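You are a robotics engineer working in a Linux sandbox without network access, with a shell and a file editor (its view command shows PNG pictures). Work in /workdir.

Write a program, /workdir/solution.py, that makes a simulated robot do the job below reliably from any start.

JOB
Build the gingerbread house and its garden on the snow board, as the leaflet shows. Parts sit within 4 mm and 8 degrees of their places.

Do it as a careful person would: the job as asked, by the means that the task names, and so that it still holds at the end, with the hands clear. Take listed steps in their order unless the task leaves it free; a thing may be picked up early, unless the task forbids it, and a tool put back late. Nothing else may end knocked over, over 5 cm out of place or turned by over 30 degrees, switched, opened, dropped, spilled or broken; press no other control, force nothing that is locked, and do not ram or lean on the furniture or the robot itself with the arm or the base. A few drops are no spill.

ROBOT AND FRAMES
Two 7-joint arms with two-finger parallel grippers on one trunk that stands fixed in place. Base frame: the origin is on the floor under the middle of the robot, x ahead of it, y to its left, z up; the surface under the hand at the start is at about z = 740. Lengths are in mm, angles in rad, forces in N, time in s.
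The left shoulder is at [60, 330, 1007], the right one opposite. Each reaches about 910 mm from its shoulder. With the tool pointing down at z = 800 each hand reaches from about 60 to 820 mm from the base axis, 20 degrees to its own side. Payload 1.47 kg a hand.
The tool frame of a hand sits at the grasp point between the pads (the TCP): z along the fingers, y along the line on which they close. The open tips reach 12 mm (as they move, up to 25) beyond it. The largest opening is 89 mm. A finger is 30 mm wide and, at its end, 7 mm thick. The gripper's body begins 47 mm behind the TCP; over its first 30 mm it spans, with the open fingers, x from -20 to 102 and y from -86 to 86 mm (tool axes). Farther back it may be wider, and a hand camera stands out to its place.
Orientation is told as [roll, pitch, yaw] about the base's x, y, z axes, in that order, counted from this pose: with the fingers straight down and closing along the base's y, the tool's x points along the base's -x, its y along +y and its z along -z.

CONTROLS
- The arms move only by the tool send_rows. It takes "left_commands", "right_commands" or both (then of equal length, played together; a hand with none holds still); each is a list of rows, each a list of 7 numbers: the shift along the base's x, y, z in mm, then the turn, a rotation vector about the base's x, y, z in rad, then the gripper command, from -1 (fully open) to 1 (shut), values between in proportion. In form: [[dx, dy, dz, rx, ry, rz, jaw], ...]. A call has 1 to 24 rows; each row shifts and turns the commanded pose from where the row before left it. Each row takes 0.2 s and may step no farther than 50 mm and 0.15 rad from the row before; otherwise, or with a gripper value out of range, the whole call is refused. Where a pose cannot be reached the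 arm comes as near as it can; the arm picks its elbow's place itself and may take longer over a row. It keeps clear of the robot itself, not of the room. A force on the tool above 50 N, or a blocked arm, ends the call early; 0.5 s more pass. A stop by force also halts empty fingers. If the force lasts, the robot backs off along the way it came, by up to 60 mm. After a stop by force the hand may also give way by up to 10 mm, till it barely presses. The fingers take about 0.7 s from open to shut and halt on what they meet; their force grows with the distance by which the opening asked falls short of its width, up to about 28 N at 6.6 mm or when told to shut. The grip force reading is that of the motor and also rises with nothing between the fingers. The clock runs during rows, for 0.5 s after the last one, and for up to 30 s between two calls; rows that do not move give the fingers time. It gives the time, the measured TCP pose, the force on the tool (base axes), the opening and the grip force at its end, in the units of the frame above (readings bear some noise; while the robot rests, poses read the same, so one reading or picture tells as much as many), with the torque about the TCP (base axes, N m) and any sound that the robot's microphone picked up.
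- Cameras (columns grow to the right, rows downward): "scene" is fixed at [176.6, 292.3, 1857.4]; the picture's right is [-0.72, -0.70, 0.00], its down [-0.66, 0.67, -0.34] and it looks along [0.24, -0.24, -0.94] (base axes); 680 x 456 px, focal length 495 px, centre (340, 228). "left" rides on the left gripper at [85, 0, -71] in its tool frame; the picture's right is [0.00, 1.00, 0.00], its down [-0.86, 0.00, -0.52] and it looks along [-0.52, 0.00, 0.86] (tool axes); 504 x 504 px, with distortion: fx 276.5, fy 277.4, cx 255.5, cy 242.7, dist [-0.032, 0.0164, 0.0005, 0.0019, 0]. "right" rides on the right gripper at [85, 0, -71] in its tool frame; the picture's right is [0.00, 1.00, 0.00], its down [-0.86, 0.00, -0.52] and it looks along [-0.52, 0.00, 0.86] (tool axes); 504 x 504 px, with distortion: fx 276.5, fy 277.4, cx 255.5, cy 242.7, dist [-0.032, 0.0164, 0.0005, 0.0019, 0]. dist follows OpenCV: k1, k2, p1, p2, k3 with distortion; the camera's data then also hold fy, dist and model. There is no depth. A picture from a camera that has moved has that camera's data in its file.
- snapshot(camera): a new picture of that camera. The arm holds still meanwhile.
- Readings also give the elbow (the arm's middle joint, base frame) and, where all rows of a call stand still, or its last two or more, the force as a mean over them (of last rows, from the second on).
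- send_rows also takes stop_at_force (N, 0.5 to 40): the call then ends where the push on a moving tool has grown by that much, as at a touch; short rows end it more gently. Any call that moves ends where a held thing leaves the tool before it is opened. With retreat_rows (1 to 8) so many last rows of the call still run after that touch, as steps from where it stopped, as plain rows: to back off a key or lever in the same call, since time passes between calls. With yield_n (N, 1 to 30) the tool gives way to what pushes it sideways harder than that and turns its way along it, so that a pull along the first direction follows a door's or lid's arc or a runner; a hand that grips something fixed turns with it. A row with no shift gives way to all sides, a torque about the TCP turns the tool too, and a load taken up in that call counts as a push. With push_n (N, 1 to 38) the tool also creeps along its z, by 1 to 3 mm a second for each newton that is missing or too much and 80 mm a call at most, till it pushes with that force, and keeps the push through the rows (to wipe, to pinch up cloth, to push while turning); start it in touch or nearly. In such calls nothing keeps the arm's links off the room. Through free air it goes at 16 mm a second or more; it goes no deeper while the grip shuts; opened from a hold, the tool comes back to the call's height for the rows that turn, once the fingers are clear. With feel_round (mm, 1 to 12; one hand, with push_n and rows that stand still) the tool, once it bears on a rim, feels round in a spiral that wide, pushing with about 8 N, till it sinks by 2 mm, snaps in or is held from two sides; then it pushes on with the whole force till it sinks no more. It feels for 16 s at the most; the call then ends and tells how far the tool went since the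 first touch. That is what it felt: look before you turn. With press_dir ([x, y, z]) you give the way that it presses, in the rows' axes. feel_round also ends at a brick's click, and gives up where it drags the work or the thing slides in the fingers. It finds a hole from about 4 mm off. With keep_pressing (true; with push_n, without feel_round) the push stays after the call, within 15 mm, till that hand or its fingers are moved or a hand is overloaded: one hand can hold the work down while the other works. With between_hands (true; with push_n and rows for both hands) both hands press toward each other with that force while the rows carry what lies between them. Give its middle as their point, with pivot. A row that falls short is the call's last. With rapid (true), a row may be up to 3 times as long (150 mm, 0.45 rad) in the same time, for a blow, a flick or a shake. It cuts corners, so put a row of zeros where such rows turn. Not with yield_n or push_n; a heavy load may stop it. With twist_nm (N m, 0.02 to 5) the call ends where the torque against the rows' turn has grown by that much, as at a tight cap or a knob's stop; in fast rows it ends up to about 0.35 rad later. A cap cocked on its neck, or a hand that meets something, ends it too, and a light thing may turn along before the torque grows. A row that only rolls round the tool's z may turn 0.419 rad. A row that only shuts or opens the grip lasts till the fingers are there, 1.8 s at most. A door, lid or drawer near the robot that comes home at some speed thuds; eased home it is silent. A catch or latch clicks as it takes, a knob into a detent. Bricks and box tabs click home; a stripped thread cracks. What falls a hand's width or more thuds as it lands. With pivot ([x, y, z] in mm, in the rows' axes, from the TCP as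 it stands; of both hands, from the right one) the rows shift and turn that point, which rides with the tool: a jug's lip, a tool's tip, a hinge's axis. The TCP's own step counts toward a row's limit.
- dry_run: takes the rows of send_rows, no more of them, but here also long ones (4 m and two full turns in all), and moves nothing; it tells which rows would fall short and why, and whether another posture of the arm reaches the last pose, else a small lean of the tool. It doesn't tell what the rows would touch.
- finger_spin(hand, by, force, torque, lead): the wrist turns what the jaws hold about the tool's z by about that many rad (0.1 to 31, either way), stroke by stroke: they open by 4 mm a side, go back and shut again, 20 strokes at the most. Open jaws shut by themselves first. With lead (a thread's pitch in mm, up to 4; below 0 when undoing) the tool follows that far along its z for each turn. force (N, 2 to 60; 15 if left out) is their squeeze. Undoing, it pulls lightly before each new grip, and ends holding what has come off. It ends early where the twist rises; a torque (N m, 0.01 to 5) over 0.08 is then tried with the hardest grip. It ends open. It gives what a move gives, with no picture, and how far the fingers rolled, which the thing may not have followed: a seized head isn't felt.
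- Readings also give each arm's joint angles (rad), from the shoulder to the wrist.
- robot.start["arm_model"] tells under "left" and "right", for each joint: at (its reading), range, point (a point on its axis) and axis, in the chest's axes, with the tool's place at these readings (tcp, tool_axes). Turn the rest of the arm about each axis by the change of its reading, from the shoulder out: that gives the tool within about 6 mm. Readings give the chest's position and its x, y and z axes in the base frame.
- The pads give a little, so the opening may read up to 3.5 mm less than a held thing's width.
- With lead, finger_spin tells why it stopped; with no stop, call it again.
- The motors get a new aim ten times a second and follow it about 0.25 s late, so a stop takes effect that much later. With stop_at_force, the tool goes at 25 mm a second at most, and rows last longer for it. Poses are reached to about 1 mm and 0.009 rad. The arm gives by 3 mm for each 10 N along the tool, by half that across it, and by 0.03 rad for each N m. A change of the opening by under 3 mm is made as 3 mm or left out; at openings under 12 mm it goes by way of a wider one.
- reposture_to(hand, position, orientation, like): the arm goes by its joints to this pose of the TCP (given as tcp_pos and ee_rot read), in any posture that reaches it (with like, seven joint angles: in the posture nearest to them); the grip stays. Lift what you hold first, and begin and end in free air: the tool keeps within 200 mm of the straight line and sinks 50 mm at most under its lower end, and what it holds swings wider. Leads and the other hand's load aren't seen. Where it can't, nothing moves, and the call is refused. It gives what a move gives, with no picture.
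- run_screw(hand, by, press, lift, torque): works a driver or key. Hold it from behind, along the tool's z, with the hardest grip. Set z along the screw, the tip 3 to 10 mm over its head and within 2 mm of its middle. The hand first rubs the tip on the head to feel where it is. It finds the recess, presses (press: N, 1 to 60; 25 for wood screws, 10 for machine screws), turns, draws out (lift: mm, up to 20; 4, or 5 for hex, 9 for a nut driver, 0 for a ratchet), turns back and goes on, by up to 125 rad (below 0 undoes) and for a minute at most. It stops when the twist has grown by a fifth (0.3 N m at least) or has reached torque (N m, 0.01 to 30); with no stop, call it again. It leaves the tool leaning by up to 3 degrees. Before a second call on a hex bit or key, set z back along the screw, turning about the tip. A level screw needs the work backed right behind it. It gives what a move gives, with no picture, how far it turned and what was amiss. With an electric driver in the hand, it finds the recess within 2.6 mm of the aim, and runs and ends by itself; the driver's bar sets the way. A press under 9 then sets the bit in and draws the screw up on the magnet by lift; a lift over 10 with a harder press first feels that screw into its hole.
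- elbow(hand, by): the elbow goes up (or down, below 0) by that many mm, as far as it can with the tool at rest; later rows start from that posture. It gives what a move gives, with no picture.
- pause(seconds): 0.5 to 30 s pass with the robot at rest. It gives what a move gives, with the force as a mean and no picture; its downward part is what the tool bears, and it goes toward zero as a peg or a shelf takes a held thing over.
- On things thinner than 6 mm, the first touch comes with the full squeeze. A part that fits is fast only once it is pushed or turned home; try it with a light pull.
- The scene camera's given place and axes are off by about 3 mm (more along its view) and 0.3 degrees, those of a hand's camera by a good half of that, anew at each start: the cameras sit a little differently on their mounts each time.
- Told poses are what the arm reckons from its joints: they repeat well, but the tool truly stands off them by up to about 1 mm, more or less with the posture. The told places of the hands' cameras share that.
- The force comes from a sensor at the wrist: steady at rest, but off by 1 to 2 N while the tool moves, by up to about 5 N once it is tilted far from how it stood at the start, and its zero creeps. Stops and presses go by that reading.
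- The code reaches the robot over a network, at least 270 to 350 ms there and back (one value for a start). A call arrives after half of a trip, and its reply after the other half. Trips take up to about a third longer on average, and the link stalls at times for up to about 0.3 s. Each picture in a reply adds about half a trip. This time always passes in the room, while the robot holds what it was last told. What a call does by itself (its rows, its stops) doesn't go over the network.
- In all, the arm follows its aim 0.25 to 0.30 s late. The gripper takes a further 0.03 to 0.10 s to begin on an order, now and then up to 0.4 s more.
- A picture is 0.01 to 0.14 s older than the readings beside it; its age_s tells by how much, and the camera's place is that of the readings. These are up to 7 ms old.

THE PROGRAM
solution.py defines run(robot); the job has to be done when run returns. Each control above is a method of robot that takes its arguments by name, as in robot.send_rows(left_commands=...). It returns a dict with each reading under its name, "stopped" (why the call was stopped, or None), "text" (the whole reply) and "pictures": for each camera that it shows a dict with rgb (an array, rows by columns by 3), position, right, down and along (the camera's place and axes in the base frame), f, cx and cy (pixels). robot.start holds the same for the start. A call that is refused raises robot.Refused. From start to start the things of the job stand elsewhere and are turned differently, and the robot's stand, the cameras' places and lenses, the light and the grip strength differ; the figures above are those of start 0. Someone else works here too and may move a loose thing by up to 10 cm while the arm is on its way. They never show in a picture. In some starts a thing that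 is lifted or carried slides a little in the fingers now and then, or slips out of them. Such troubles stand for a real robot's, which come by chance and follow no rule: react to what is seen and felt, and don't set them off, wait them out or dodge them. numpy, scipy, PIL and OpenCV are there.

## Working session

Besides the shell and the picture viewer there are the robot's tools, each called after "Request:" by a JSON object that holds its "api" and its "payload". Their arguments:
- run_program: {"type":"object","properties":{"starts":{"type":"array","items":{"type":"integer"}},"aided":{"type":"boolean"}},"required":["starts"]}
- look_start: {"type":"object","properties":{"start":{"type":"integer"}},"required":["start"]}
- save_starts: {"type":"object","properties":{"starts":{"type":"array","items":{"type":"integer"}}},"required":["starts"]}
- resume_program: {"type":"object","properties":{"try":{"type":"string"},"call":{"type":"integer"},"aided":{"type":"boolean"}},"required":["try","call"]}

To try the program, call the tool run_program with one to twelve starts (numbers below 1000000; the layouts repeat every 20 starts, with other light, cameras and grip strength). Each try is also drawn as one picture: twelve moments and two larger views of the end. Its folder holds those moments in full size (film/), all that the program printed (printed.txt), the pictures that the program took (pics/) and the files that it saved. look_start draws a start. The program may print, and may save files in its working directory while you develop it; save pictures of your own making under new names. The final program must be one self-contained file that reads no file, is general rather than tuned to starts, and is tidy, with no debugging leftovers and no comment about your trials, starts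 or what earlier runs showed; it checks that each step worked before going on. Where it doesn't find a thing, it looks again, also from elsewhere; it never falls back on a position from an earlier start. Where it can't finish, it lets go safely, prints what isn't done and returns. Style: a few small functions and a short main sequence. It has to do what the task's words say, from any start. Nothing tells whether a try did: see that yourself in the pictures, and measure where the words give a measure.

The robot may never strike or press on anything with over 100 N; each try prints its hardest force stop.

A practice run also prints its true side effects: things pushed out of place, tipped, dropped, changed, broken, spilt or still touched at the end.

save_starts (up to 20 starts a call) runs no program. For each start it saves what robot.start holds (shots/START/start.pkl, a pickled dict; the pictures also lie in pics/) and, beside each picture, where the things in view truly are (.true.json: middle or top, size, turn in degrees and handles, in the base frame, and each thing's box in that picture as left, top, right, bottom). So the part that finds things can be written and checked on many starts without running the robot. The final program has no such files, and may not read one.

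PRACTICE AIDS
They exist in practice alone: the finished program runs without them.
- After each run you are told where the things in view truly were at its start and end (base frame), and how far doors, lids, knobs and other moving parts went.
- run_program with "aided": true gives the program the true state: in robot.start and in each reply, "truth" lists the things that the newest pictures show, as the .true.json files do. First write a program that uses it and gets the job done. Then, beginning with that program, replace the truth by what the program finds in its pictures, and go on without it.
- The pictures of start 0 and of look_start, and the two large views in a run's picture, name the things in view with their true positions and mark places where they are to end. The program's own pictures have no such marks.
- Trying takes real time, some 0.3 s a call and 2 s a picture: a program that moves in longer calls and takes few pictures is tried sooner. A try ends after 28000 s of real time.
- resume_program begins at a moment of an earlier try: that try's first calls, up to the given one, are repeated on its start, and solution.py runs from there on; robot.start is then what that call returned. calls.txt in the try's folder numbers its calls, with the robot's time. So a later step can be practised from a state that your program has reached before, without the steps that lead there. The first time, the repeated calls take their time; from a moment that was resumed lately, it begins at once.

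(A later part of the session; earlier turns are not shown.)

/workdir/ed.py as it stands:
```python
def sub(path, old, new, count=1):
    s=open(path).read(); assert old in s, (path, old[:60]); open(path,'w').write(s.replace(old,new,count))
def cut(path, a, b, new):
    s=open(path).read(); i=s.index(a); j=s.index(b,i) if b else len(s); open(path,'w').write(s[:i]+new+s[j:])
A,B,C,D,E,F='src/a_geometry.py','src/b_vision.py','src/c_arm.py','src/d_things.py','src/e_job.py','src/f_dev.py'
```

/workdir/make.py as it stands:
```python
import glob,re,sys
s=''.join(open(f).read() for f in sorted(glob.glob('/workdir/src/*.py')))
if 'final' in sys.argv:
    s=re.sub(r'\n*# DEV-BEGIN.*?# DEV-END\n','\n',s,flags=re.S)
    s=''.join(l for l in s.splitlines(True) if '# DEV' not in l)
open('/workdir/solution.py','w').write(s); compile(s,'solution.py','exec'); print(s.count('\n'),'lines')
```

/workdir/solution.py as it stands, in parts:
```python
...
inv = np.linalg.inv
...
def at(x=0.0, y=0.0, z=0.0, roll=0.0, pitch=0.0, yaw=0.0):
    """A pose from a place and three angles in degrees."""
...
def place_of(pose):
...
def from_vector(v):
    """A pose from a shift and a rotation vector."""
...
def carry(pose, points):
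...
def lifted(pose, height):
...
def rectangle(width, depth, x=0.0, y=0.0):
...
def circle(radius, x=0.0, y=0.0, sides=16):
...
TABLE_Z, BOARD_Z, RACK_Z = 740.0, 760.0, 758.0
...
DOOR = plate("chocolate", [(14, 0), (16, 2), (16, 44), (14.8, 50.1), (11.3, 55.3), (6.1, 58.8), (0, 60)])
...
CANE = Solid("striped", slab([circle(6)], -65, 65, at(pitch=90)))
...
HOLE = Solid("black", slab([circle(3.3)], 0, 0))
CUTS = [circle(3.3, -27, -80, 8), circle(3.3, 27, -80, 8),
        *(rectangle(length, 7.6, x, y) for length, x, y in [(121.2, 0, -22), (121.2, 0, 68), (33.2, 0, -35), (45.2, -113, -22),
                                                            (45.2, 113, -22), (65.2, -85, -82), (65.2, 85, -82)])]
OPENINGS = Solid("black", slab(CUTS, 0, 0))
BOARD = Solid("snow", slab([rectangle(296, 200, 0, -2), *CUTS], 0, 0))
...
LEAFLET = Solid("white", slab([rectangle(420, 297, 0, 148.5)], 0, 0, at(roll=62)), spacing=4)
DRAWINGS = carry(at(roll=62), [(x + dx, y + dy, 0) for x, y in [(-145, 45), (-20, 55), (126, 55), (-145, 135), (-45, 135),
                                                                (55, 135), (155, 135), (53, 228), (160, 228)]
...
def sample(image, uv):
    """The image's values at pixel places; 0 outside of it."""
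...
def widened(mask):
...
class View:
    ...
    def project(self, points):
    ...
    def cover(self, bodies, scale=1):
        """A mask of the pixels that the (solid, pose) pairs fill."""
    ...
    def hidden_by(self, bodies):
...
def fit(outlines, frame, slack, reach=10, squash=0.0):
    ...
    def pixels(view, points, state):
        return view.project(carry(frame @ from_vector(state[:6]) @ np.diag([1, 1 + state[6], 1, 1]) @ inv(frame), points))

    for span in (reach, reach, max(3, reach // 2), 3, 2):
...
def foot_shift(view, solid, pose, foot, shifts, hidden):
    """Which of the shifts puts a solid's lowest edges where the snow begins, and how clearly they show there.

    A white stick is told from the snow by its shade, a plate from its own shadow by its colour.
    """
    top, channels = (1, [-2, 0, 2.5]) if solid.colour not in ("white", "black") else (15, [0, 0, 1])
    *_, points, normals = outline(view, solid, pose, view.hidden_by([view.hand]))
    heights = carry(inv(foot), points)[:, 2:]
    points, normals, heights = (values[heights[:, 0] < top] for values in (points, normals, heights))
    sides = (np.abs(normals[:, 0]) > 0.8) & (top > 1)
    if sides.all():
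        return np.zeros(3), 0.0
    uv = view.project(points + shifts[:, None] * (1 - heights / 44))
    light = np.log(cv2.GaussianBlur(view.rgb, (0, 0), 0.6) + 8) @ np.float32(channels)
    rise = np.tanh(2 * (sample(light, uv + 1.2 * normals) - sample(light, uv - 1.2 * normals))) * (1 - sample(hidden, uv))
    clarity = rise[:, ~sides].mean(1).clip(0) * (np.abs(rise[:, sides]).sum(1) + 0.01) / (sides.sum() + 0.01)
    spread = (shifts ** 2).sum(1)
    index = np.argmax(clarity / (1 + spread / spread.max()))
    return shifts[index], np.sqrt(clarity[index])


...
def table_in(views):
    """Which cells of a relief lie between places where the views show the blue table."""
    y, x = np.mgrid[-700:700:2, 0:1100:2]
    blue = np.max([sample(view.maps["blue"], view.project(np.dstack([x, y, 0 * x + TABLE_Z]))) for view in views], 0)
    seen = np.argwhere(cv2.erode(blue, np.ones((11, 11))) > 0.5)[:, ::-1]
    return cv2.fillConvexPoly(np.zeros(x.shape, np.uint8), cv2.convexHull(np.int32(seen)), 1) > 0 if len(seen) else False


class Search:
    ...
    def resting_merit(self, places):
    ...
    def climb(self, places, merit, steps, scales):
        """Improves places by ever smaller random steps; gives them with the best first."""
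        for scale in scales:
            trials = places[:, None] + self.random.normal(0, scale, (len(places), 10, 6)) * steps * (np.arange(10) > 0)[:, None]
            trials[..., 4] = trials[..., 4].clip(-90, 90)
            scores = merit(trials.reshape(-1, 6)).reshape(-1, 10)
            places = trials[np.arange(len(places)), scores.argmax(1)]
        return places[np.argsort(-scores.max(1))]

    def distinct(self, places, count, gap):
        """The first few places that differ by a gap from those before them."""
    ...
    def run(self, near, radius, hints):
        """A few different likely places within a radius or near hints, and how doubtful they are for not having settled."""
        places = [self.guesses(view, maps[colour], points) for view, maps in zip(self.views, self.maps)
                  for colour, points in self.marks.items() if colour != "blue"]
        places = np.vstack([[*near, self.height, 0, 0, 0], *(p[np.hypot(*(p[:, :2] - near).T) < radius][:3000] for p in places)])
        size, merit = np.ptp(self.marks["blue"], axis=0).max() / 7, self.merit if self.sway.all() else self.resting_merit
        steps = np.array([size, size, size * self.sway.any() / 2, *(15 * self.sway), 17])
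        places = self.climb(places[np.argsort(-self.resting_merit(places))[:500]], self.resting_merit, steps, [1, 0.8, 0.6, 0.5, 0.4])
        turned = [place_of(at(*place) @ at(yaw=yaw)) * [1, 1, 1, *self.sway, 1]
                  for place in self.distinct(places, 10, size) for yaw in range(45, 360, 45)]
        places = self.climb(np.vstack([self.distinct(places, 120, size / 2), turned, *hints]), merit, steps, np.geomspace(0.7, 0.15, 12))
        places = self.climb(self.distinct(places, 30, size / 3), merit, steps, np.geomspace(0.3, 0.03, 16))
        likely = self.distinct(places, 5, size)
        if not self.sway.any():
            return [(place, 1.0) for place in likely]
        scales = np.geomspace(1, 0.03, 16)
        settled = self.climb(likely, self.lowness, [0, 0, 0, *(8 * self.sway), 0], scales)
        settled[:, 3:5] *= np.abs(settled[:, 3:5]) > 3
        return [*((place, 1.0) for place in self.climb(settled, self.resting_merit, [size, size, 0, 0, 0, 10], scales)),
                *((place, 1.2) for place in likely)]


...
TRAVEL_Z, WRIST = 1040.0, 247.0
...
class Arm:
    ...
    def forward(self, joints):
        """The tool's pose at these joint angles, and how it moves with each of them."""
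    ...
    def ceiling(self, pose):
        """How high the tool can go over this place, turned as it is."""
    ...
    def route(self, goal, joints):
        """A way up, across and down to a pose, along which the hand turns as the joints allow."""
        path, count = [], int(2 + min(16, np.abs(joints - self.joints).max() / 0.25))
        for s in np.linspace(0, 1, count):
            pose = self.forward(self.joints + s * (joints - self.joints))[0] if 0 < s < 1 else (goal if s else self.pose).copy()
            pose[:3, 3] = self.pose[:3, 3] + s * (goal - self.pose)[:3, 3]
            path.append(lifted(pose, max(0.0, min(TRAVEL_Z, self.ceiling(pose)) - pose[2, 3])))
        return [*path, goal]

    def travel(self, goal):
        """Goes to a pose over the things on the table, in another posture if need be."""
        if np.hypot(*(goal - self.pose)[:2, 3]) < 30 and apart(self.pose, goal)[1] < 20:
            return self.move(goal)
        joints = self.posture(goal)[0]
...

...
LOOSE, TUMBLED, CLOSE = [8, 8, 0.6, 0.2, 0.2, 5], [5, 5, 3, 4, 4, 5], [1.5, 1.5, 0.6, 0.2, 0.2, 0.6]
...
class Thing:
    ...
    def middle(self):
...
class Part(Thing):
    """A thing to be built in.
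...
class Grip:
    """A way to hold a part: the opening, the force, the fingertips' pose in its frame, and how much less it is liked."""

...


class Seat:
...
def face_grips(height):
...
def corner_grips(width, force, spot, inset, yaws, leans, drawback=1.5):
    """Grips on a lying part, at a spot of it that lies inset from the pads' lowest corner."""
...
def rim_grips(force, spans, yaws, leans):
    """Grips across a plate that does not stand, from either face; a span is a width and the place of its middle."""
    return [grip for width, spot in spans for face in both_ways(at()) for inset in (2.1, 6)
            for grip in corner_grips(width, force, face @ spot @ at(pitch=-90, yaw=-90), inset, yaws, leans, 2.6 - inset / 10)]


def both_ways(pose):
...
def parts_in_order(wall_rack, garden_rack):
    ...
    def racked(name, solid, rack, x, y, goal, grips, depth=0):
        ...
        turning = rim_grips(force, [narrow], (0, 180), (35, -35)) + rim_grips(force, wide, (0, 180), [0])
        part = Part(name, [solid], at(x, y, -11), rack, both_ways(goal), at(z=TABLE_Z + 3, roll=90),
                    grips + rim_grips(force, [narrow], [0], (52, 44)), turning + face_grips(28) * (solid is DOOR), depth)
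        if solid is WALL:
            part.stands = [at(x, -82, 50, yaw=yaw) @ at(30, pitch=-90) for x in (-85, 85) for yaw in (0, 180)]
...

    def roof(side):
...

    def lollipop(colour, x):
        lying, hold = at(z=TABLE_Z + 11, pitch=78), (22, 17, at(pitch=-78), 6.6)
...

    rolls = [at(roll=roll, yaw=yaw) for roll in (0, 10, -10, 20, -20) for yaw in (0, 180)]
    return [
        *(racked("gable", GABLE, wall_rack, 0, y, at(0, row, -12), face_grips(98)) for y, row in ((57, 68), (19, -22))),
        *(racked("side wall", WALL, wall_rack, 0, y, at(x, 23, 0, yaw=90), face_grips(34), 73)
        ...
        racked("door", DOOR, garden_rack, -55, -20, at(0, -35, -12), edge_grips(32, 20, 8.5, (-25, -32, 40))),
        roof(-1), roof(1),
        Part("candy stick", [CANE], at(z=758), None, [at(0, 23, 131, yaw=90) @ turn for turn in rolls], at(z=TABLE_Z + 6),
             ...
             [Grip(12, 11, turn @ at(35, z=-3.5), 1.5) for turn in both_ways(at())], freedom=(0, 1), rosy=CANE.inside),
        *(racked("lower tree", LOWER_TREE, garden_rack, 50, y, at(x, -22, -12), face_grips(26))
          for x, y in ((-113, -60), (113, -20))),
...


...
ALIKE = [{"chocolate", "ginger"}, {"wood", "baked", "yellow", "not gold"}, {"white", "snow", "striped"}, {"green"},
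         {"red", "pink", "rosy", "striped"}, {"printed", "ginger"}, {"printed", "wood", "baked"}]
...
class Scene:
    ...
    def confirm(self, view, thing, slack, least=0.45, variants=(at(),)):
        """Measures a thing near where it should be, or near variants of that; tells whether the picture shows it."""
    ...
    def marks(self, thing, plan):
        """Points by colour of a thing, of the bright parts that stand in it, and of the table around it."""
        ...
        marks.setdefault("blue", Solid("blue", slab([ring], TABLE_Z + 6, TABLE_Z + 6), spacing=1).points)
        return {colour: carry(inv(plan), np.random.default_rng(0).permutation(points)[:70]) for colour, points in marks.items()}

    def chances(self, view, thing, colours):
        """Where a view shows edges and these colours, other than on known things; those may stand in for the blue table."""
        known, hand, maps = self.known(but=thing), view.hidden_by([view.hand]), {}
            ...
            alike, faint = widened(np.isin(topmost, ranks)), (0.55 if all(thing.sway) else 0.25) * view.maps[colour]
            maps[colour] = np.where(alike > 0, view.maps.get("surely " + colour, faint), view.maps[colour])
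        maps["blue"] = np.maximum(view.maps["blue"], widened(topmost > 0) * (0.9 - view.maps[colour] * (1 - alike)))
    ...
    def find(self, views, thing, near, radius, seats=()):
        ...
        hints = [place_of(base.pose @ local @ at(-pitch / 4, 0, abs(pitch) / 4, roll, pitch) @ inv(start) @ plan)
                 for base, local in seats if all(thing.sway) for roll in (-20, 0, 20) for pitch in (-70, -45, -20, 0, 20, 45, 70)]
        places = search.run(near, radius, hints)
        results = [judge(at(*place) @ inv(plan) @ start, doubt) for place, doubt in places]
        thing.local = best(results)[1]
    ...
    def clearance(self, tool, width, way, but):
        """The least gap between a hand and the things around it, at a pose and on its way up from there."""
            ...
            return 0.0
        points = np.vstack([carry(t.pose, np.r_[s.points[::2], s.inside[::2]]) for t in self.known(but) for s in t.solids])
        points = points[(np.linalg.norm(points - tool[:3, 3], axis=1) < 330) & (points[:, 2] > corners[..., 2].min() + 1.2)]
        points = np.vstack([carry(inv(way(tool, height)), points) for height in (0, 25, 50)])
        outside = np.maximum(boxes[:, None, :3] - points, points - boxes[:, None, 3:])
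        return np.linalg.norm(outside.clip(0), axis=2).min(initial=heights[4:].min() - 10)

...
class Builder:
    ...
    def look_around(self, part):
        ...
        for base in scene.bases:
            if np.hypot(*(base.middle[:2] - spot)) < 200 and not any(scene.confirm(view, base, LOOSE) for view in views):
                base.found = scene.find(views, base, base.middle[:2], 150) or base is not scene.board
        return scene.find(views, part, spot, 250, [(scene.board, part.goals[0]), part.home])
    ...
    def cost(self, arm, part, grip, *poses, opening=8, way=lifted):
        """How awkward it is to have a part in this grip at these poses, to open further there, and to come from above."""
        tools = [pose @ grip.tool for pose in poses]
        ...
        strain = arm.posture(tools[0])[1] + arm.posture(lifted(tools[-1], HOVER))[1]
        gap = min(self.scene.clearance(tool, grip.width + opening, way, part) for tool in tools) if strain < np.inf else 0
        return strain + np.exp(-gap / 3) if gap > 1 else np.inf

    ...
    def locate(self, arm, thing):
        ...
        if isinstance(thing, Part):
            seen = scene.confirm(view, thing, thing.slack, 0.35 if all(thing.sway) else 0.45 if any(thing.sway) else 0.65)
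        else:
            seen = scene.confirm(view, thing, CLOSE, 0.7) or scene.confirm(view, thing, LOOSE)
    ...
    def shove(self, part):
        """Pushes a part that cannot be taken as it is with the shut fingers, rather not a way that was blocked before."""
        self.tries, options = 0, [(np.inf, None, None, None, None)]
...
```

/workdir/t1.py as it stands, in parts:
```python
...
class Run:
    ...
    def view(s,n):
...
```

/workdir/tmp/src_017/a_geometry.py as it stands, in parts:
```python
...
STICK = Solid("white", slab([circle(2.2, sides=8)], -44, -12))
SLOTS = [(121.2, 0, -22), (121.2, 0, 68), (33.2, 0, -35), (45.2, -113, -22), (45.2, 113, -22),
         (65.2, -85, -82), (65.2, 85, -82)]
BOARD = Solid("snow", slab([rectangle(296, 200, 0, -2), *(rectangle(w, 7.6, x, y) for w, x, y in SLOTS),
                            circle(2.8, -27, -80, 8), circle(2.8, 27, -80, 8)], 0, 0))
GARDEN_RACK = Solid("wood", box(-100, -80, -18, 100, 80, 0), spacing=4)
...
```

```bash
cd /workdir && cat > tmp/e91.py <<'E'
from ed import *
cut(A,'CUTS = [','OPENINGS =','''SLOTS = [(121.2, 0, -22), (121.2, 0, 68), (33.2, 0, -35), (45.2, -113, -22), (45.2, 113, -22),
         (65.2, -85, -82), (65.2, 85, -82)]
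CUTS = [circle(3.3, -27, -80, 8), circle(3.3, 27, -80, 8), *(rectangle(length, 7.6, x, y) for length, x, y in SLOTS)]
''')
cut(A,'DRAWINGS = ','PAD = ','''PANELS = [(-145, 45), (-20, 55), (126, 55), (-145, 135), (-45, 135), (55, 135), (155, 135), (53, 228), (160, 228)]
DRAWINGS = carry(at(roll=62), [(x + dx, y + dy, 0) for x, y in PANELS for dx, dy in circle(12, sides=6)])
''')
sub(B,'''        return view.project(carry(frame @ from_vector(state[:6]) @ np.diag([1, 1 + state[6], 1, 1]) @ inv(frame), points))
''','''        change = from_vector(state[:6]) @ np.diag([1, 1 + state[6], 1, 1])
        return view.project(carry(frame @ change @ inv(frame), points))
''')
sub(B,'''    rise = np.tanh(2 * (sample(light, uv + 1.2 * normals) - sample(light, uv - 1.2 * normals))) * (1 - sample(hidden, uv))
''','''    rise = np.tanh(2 * (sample(light, uv + 1.2 * normals) - sample(light, uv - 1.2 * normals)))
    rise *= 1 - sample(hidden, uv)
''')
sub(B,'''    return cv2.fillConvexPoly(np.zeros(x.shape, np.uint8), cv2.convexHull(np.int32(seen)), 1) > 0 if len(seen) else False
''','''    table = np.zeros(x.shape, np.uint8)
    if len(seen):
        cv2.fillConvexPoly(table, cv2.convexHull(np.int32(seen)), 1)
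    return table > 0
''')
sub(B,'''            trials = places[:, None] + self.random.normal(0, scale, (len(places), 10, 6)) * steps * (np.arange(10) > 0)[:, None]
''','''            trials = places[:, None] + self.random.normal(0, scale, (len(places), 10, 6)) * steps
            trials[:, 0] = places
''')
cut(B,'''        """A few different likely places within''','''        likely = self.distinct''','''        """A few likely places within a radius or near hints, and how doubtful each is for not having settled."""
        guesses = [self.guesses(view, maps[colour], points) for view, maps in zip(self.views, self.maps)
                   for colour, points in self.marks.items() if colour != "blue"]
        places = np.vstack([[*near, self.height, 0, 0, 0],
                            *(p[np.hypot(*(p[:, :2] - near).T) < radius][:3000] for p in guesses)])
        size = np.ptp(self.marks["blue"], axis=0).max() / 7
        steps = np.array([size, size, size * self.sway.any() / 2, *(15 * self.sway), 17])
        places = places[np.argsort(-self.resting_merit(places))[:500]]
        places = self.climb(places, self.resting_merit, steps, [1, 0.8, 0.6, 0.5, 0.4])
        turned = [place_of(at(*place) @ at(yaw=yaw)) * [1, 1, 1, *self.sway, 1]
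                  for place in self.distinct(places, 10, size) for yaw in range(45, 360, 45)]
        places = np.vstack([self.distinct(places, 120, size / 2), turned, *hints])
        merit = self.merit if self.sway.all() else self.resting_merit
        places = self.climb(places, merit, steps, np.geomspace(0.7, 0.15, 12))
        places = self.climb(self.distinct(places, 30, size / 3), merit, steps, np.geomspace(0.3, 0.03, 16))
''')
cut(C,'''        path, count = [], int(2''','''    def travel(''','''        shares = np.linspace(0, 1, int(2 + min(16, np.abs(joints - self.joints).max() / 0.25)))
        turns = [self.forward(self.joints + s * (joints - self.joints))[0] for s in shares[1:-1]]
        path = []
        for s, pose in zip(shares, np.array([self.pose, *turns, goal])):
            pose[:3, 3] = self.pose[:3, 3] + s * (goal - self.pose)[:3, 3]
            path.append(lifted(pose, max(0.0, min(TRAVEL_Z, self.ceiling(pose)) - pose[2, 3])))
        return [*path, goal]

''')
sub(D,'''"""A way to hold a part: the opening, the force, the fingertips' pose in its frame, and how much less it is liked."""''','''"""A way to hold a part: the opening, the force, the fingertips' pose in its frame, and its drawback."""''')
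sub(D,'''    return [grip for width, spot in spans for face in both_ways(at()) for inset in (2.1, 6)
            for grip in corner_grips(width, force, face @ spot @ at(pitch=-90, yaw=-90), inset, yaws, leans, 2.6 - inset / 10)]
''','''    spots = [(width, face @ spot @ at(pitch=-90, yaw=-90)) for width, spot in spans for face in both_ways(at())]
    return [grip for width, spot in spots for inset in (2.1, 6)
            for grip in corner_grips(width, force, spot, inset, yaws, leans, 2.6 - inset / 10)]
''')
sub(D,'''        part = Part(name, [solid], at(x, y, -11), rack, both_ways(goal), at(z=TABLE_Z + 3, roll=90),
                    grips + rim_grips(force, [narrow], [0], (52, 44)), turning + face_grips(28) * (solid is DOOR), depth)
''','''        if solid is DOOR:
            turning += face_grips(28)
        part = Part(name, [solid], at(x, y, -11), rack, both_ways(goal), at(z=TABLE_Z + 3, roll=90),
                    grips + rim_grips(force, [narrow], [0], (52, 44)), turning, depth)
''')
cut(D,'''    def lollipop(colour, x):''','''    def lollipop(colour, x):''','''''') if False else None
sub(D,'''    def lollipop(colour, x):''','''    def candy_stick():
        rolls = [at(roll=roll, yaw=yaw) for roll in (0, 10, -10, 20, -20) for yaw in (0, 180)]
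        goals = [at(0, 23, 131, yaw=90) @ turn for turn in rolls]
        grips = [Grip(12, 11, turn @ at(z=-3.5), abs(turn[2, 1])) for turn in rolls]
        turning = [Grip(12, 11, turn @ at(35, z=-3.5), 1.5) for turn in both_ways(at())]
        return Part("candy stick", [CANE], at(z=758), None, goals, at(z=TABLE_Z + 6), grips, turning,
                    freedom=(0, 1), rosy=CANE.inside)

    def lollipop(colour, x):''')
sub(D,'''    rolls = [at(roll=roll, yaw=yaw) for roll in (0, 10, -10, 20, -20) for yaw in (0, 180)]
    return [
''','''    return [
''')
cut(D,'''        roof(-1), roof(1),''','''        *(racked("lower tree"''','''        roof(-1), roof(1), candy_stick(),
''')
sub(E,'''        return {colour: carry(inv(plan), np.random.default_rng(0).permutation(points)[:70]) for colour, points in marks.items()}
''','''        return {colour: carry(inv(plan), np.random.default_rng(0).permutation(points)[:70])
                for colour, points in marks.items()}
''')
cut(E,'''        """Where a view shows edges and these colours''','''            maps[colour] = np.where(alike''','''        """Where a view shows edges and these colours, other than on known things; those count as blue table."""
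        known, hand, maps = self.known(but=thing), view.hidden_by([view.hand]), {}
        bodies = [(s, t.pose) for t in known for s in t.solids]
        bodies.sort(key=lambda body: carry(body[1], body[0].middle)[2])
        topmost = 0 * hand
        for rank, body in enumerate(bodies, 1):
            topmost[binary_fill_holes(view.cover([body]))] = rank
        for colour in reversed(colours):
            ranks = [rank for rank, (s, _) in enumerate(bodies, 1)
                     if s is LEAFLET or any({colour, s.colour} <= kind for kind in ALIKE)]
            alike, faint = widened(np.isin(topmost, ranks)), (0.55 if all(thing.sway) else 0.25) * view.maps[colour]
''')
sub(E,'''                 for base, local in seats if all(thing.sway) for roll in (-20, 0, 20) for pitch in (-70, -45, -20, 0, 20, 45, 70)]
''','''                 for base, local in seats if all(thing.sway)
                 for roll in (-20, 0, 20) for pitch in (-70, -45, -20, 0, 20, 45, 70)]
''')
sub(E,'''        points = np.vstack([carry(t.pose, np.r_[s.points[::2], s.inside[::2]]) for t in self.known(but) for s in t.solids])
        points = points[(np.linalg.norm(points - tool[:3, 3], axis=1) < 330) & (points[:, 2] > corners[..., 2].min() + 1.2)]
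        points = np.vstack([carry(inv(way(tool, height)), points) for height in (0, 25, 50)])
''','''        points = np.vstack([carry(t.pose, np.r_[s.points[::2], s.inside[::2]])
                            for t in self.known(but) for s in t.solids])
        near = (np.linalg.norm(points - tool[:3, 3], axis=1) < 330) & (points[:, 2] > corners[..., 2].min() + 1.2)
        points = np.vstack([carry(inv(way(tool, height)), points[near]) for height in (0, 25, 50)])
''')
sub(E,'''            if np.hypot(*(base.middle[:2] - spot)) < 200 and not any(scene.confirm(view, base, LOOSE) for view in views):
''','''            near = np.hypot(*(base.middle[:2] - spot)) < 200
            if near and not any(scene.confirm(view, base, LOOSE) for view in views):
''')
sub(E,'''"""How awkward it is to have a part in this grip at these poses, to open further there, and to come from above."""''','''"""How awkward it is to come from above to a part in this grip at these poses, and to open further there."""''')
sub(E,'''        gap = min(self.scene.clearance(tool, grip.width + opening, way, part) for tool in tools) if strain < np.inf else 0
''','''        if strain == np.inf:
            return np.inf
        gap = min(self.scene.clearance(tool, grip.width + opening, way, part) for tool in tools)
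''')
sub(E,'''            seen = scene.confirm(view, thing, thing.slack, 0.35 if all(thing.sway) else 0.45 if any(thing.sway) else 0.65)
''','''            least = 0.35 if all(thing.sway) else 0.45 if any(thing.sway) else 0.65
            seen = scene.confirm(view, thing, thing.slack, least)
''')
sub(E,'''"""Pushes a part that cannot be taken as it is with the shut fingers, rather not a way that was blocked before."""''','''"""Pushes a part that cannot be taken as it is, with the shut fingers; a blocked way is shunned later."""''')
E
PYTHONPATH=. python3 tmp/e91.py && python3 make.py final && awk 'length>120{print FNR": "length": "$0}' solution.py; python3 make.py; head -30 t6.py; cat t22.py | head -30
```

```text
1528 lines
1657 lines
from dev import *
import dev
quiet=len(sys.argv)<2 or sys.argv[1]=='q'
scores=[]
def lg(*a,level=1):
    if a[0].startswith('   found'): scores.append(a[0].split()[-1])
    if not quiet: print(*a)
dev.log=lg
for n in (map(int,[a for a in sys.argv[1:] if a!='q']) if len(sys.argv)>1 else range(100,110)):
    vs=survey_views(f'runs/012_start{n}'); sc=Scene(); tr=Scene(); true_scene(n,tr); t=time.process_time(); out=[]
    for th,tt in zip(sc.things,tr.things):
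        if not th.found:
            ok=sc.find(vs,th,(520,0),650)
            cands=[q for q in tr.things if q.name==tt.name]
            d=min((apart(th.pose,q.pose) for q in cands))
            out.append(f"{th.name[:4]} {'' if ok else 'MISS '}"+(f"{d[0]:.0f}/{d[1]:.0f}" if th.name not in('leaflet','candy stick') else str(vec(th.pose)[[0,1,5]].round()))+' '+scores[-1])
    print(n,' | '.join(out),f'{time.process_time()-t:.0f}s',flush=True)
# replay finds of lost parts: python3 t22.py [v] run:index ... | run
from dev import *
import dev
verbose='v' in sys.argv; ims=[]
def lg(*a,level=1):
    if level==1 or verbose: print(*a)
dev.log=lg
def scene_of(d,f):
    sc=Scene()
    sc.things+=[Thing("candy stick's rest",[CANE_REST],at()) for n,*_ in f['things'] if 'rest' in n]
    byname={}
    for t in sc.things: byname.setdefault(t.name,[]).append(t)
    order=[byname[n].pop(0) for n,*_ in f['things']]; sc.things=order
    for t,(n,pose,base,found,sway) in zip(order,f['things']):
        t.base=None; t.local=pose; t.found,t.sway=found,sway
    for t,(n,pose,base,found,sway) in zip(order,f['things']):
        if base is not None: t.put(pose,order[base])
    if not any('rest' in t.name for t in sc.things): sc.things.append(Thing('rest',[CANE_REST],level(sc.parts[7].pose,758))); sc.things[-1].found=sc.parts[7].base is None and sc.parts[7].found
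    vs=[]
    for k,g,pose,w,tool in f['views']:
        v=View(load(pics(d)[k-1]),g,pose); v.hand=hand_solid(w),tool; v.pic,v.gains,v.width=k,g,w; vs.append(v)
    STATE['truth']=f['truth']
    return sc,order[f['index']],vs
def draw(v,th,colour=(0,255,255),im=None,half=90):
    im=cv2.resize(v.rgb.astype(np.uint8),None,fx=2,fy=2,interpolation=cv2.INTER_CUBIC)
    for s in th.solids:
        for u in v.project(carry(th.pose,s.points)): cv2.circle(im,(int(u[0]*2+.5),int(u[1]*2+.5)),0,colour,-1)
    c=np.clip(v.project(th.middle),half,503-half).astype(int)*2
    return up(im[c[1]-2*half:c[1]+2*half,c[0]-2*half:c[0]+2*half])
if __name__=='__main__':
```

```bash
cd /workdir && export OMP_NUM_THREADS=1 NOLOG=0; (timeout 500 python3 t6.py q 100 106 | cut -c1-260) & (timeout 500 python3 t22.py runs/029_start234:12 runs/029_start234:13 2>&1 | cut -c1-200 | tail -5); wait
```

```text
Traceback (most recent call last):
  File "/workdir/t22.py", line 33, in <module>
    d,*ks=a.split(':'); d=glob.glob(f'runs/{d}*')[0]; F=pickle.load(open(d+'/finds.pkl','rb'))
                          ~~~~~~~~~~~~~~~~~~~~~~~^^^
IndexError: list index out of range
100 snow 1/0 0.77 | wall 3/1 0.31 | gard 1/0 0.46 | leaf [ 703. -106.  -92.] 0.42 | roof 1/0 0.58 | roof 2/1 0.41 | cand [591. 169.  71.] 0.49 | red  2/3 0.57 | yell 1/4 0.76 25s
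106 snow 4/0 0.79 | wall 2/0 0.48 | gard 2/0 0.36 | leaf [ 726. -207.  -90.] 0.56 | roof 2/0 0.59 | roof 2/0 0.54 | cand [673. -60. 100.] 0.44 | red  1/2 0.70 | yell MISS 820/95 0.12 27s
```

```bash
cd /workdir && export OMP_NUM_THREADS=1 NOLOG=0; head -20 dev.py; (timeout 500 python3 t22.py 029_start234:12:13 2>&1 | cut -c1-200 | tail -5)
```

```text
import glob,json,os,pickle,sys,time
os.environ['NOLOG']='1'
import numpy as np, cv2
exec(compile(''.join(open(f).read() for f in sorted(glob.glob('/workdir/src/*.py'))),'/workdir/solution.py','exec'))
from geo import load,save
def tile(ims,cols,out='/workdir/tmp/a.png'):
    ims=list(ims)
    while len(ims)%cols: ims.append(ims[0]*0)
    save(out,np.vstack([np.hstack(ims[i:i+cols]) for i in range(0,len(ims),cols)]))
class Fake:
    def __init__(s,n): s.start=pickle.load(open(f'/workdir/shots/{n%20}/start.pkl','rb'))
def layout(n):
    th={}
    for c in ['scene','left','right']:
        for t in json.load(open(f'/workdir/shots/{n%20}/pics/000_{c}.true.json'))['things']: th[(t['name'],tuple(t['centre']))]=t
    by={}
    for (k,c),t in sorted(th.items()): by.setdefault(k,[]).append(t)
    return by
def true_scene(n,scene):
    L=layout(n); b=L['snow board'][0]; scene.board.local=at(*b['centre'][:2],760,yaw=b['yaw'])
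029_start234 12 [22, 23, 24]   found side wall None [ 657.8  482.4  767.8   57.3   -1.4 -128.1] 0.26 true: [ 0.9  0.5 -6.4] yaw 0 tilt 41/57
029_start234 13 [26, 27, 28]   found side wall None [618.2 526.6 747.   10.9   0.1  51.7] 0.26 true: [-13.   -9.2   2.3] yaw 0 tilt 6/11
```

```bash
cd /workdir && export OMP_NUM_THREADS=1 NOLOG=0; mkdir -p tmp/cmp && sed "s#/workdir/src/#/workdir/old/src_029/#" dev.py > tmp/cmp/dev.py && cp t6.py tmp/cmp/ && PYTHONPATH=/workdir timeout 400 python3 tmp/cmp/t6.py q 100 106 | cut -c1-260; grep -h "found yellow" runs/02[56]_start*/log.txt | awk '{print $NF}' | head -0; for r in runs/025_start1[68]6 runs/026_start206 runs/028_start226; do echo $r; grep -h "found yellow" $r/log.txt | cut -c1-130; done
```

```text
runs/025_start1[68]6
runs/026_start206
runs/028_start226
[  32.7 c16 p2]    found yellow lollipop None [ 637.8 -501.2  751.3   -0.    78.  -133.8] 0.18 true: [-6.3 -1.1  4.6] yaw -51 tiltTraceback (most recent call last):
  File "/workdir/tmp/cmp/t6.py", line 1, in <module>
    from dev import *
  File "/workdir/tmp/cmp/dev.py", line 3, in <module>
    import numpy as np, cv2
ModuleNotFoundError: No module named 'cv2'
grep: runs/025_start1[68]6/log.txt: No such file or directory
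grep: runs/026_start206/log.txt: No such file or directory
```

```bash
cd /workdir && export OMP_NUM_THREADS=1 NOLOG=0; PYTHONPATH=$PYTHONPATH:/workdir timeout 400 python3 tmp/cmp/t6.py q 100 106 | cut -c1-260; for r in runs/0*_start{106,126,146,166,186,206,226}; do [ -f $r/log.txt ] && { echo $r; grep -h "found yellow" $r/log.txt | cut -c1-150 | head -5; }; done 2>/dev/null | tail -32
```

```text
100 snow 1/0 0.77 | wall 3/1 0.31 | gard 1/0 0.46 | leaf [ 703. -106.  -92.] 0.42 | roof 1/0 0.58 | roof 2/1 0.41 | cand [591. 169.  71.] 0.49 | red  2/3 0.57 | yell 1/4 0.76 25s
106 snow 4/0 0.79 | wall 2/0 0.48 | gard 2/0 0.36 | leaf [ 726. -207.  -90.] 0.56 | roof 2/0 0.59 | roof 2/0 0.54 | cand [673. -60. 100.] 0.44 | red  1/2 0.70 | yell MISS 820/95 0.12 25s
runs/012_start106
runs/015_start106
runs/017_start106
runs/018_start106
runs/020_start106
runs/022_start126
[  32.9 c16 p2]    found yellow lollipop None [ 642.6 -505.1  750.6   -0.    78.2 -129.1] 0.25 true: [-7.  -6.2  4.6] yaw -56 tilt 103/78
[1850.9 c902 p121]    found yellow lollipop None [ 646.1 -508.1  768.3   -0.    51.7 -101.1] 0.74 true: [-0.3 -0.4 -5.3] yaw -84 tilt 103/52
runs/023_start146
[  33.0 c16 p2]    found yellow lollipop None [ 643.6 -504.8  750.1    0.    79.7 -129.9] 0.31 true: [-7.  -7.   5.5] yaw -55 tilt 103/80
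[1188.8 c582 p72]    found yellow lollipop None [ 645.  -506.5  750.4  180.    76.2   84.4] 0.84 true: [-0.8 -0.5  0.3] yaw -89 tilt 103/104
runs/024_start166
[  32.3 c16 p2]    found yellow lollipop None [ 641.6 -506.9  750.6  180.    76.9   82.1] 0.44 true: [-0.6  2.2 -0.4] yaw -87 tilt 103/103
runs/026_start186
[  33.2 c16 p2]    found yellow lollipop None [ 629.6 -497.   750.6 -180.    68.6   66.8] 0.11 true: [ 0.3 12.7  3.8] yaw -72 tilt 103/111
[  84.7 c30 p4]    found yellow lollipop None [ 640.2 -507.6  750.5  180.    75.5   85.6] 0.63 true: [-0.1  4.5 -1. ] yaw 89 tilt 103/105
runs/027_start206
[  33.1 c16 p2]    found yellow lollipop None [ 634.2 -494.7  764.1   -0.    59.2 -154.3] 0.14 true: [1.5 1.8 1.4] yaw -31 tilt 103/59
[  85.3 c30 p4]    found yellow lollipop None [ 645.5 -508.9  750.5  180.    75.    83.3] 0.43 true: [ 0.3 -1.6 -1.8] yaw -88 tilt 103/105
runs/028_start226
[  32.7 c16 p2]    found yellow lollipop None [ 637.8 -501.2  751.3   -0.    78.  -133.8] 0.18 true: [-6.3 -1.1  4.6] yaw -51 tilt 103/78
```

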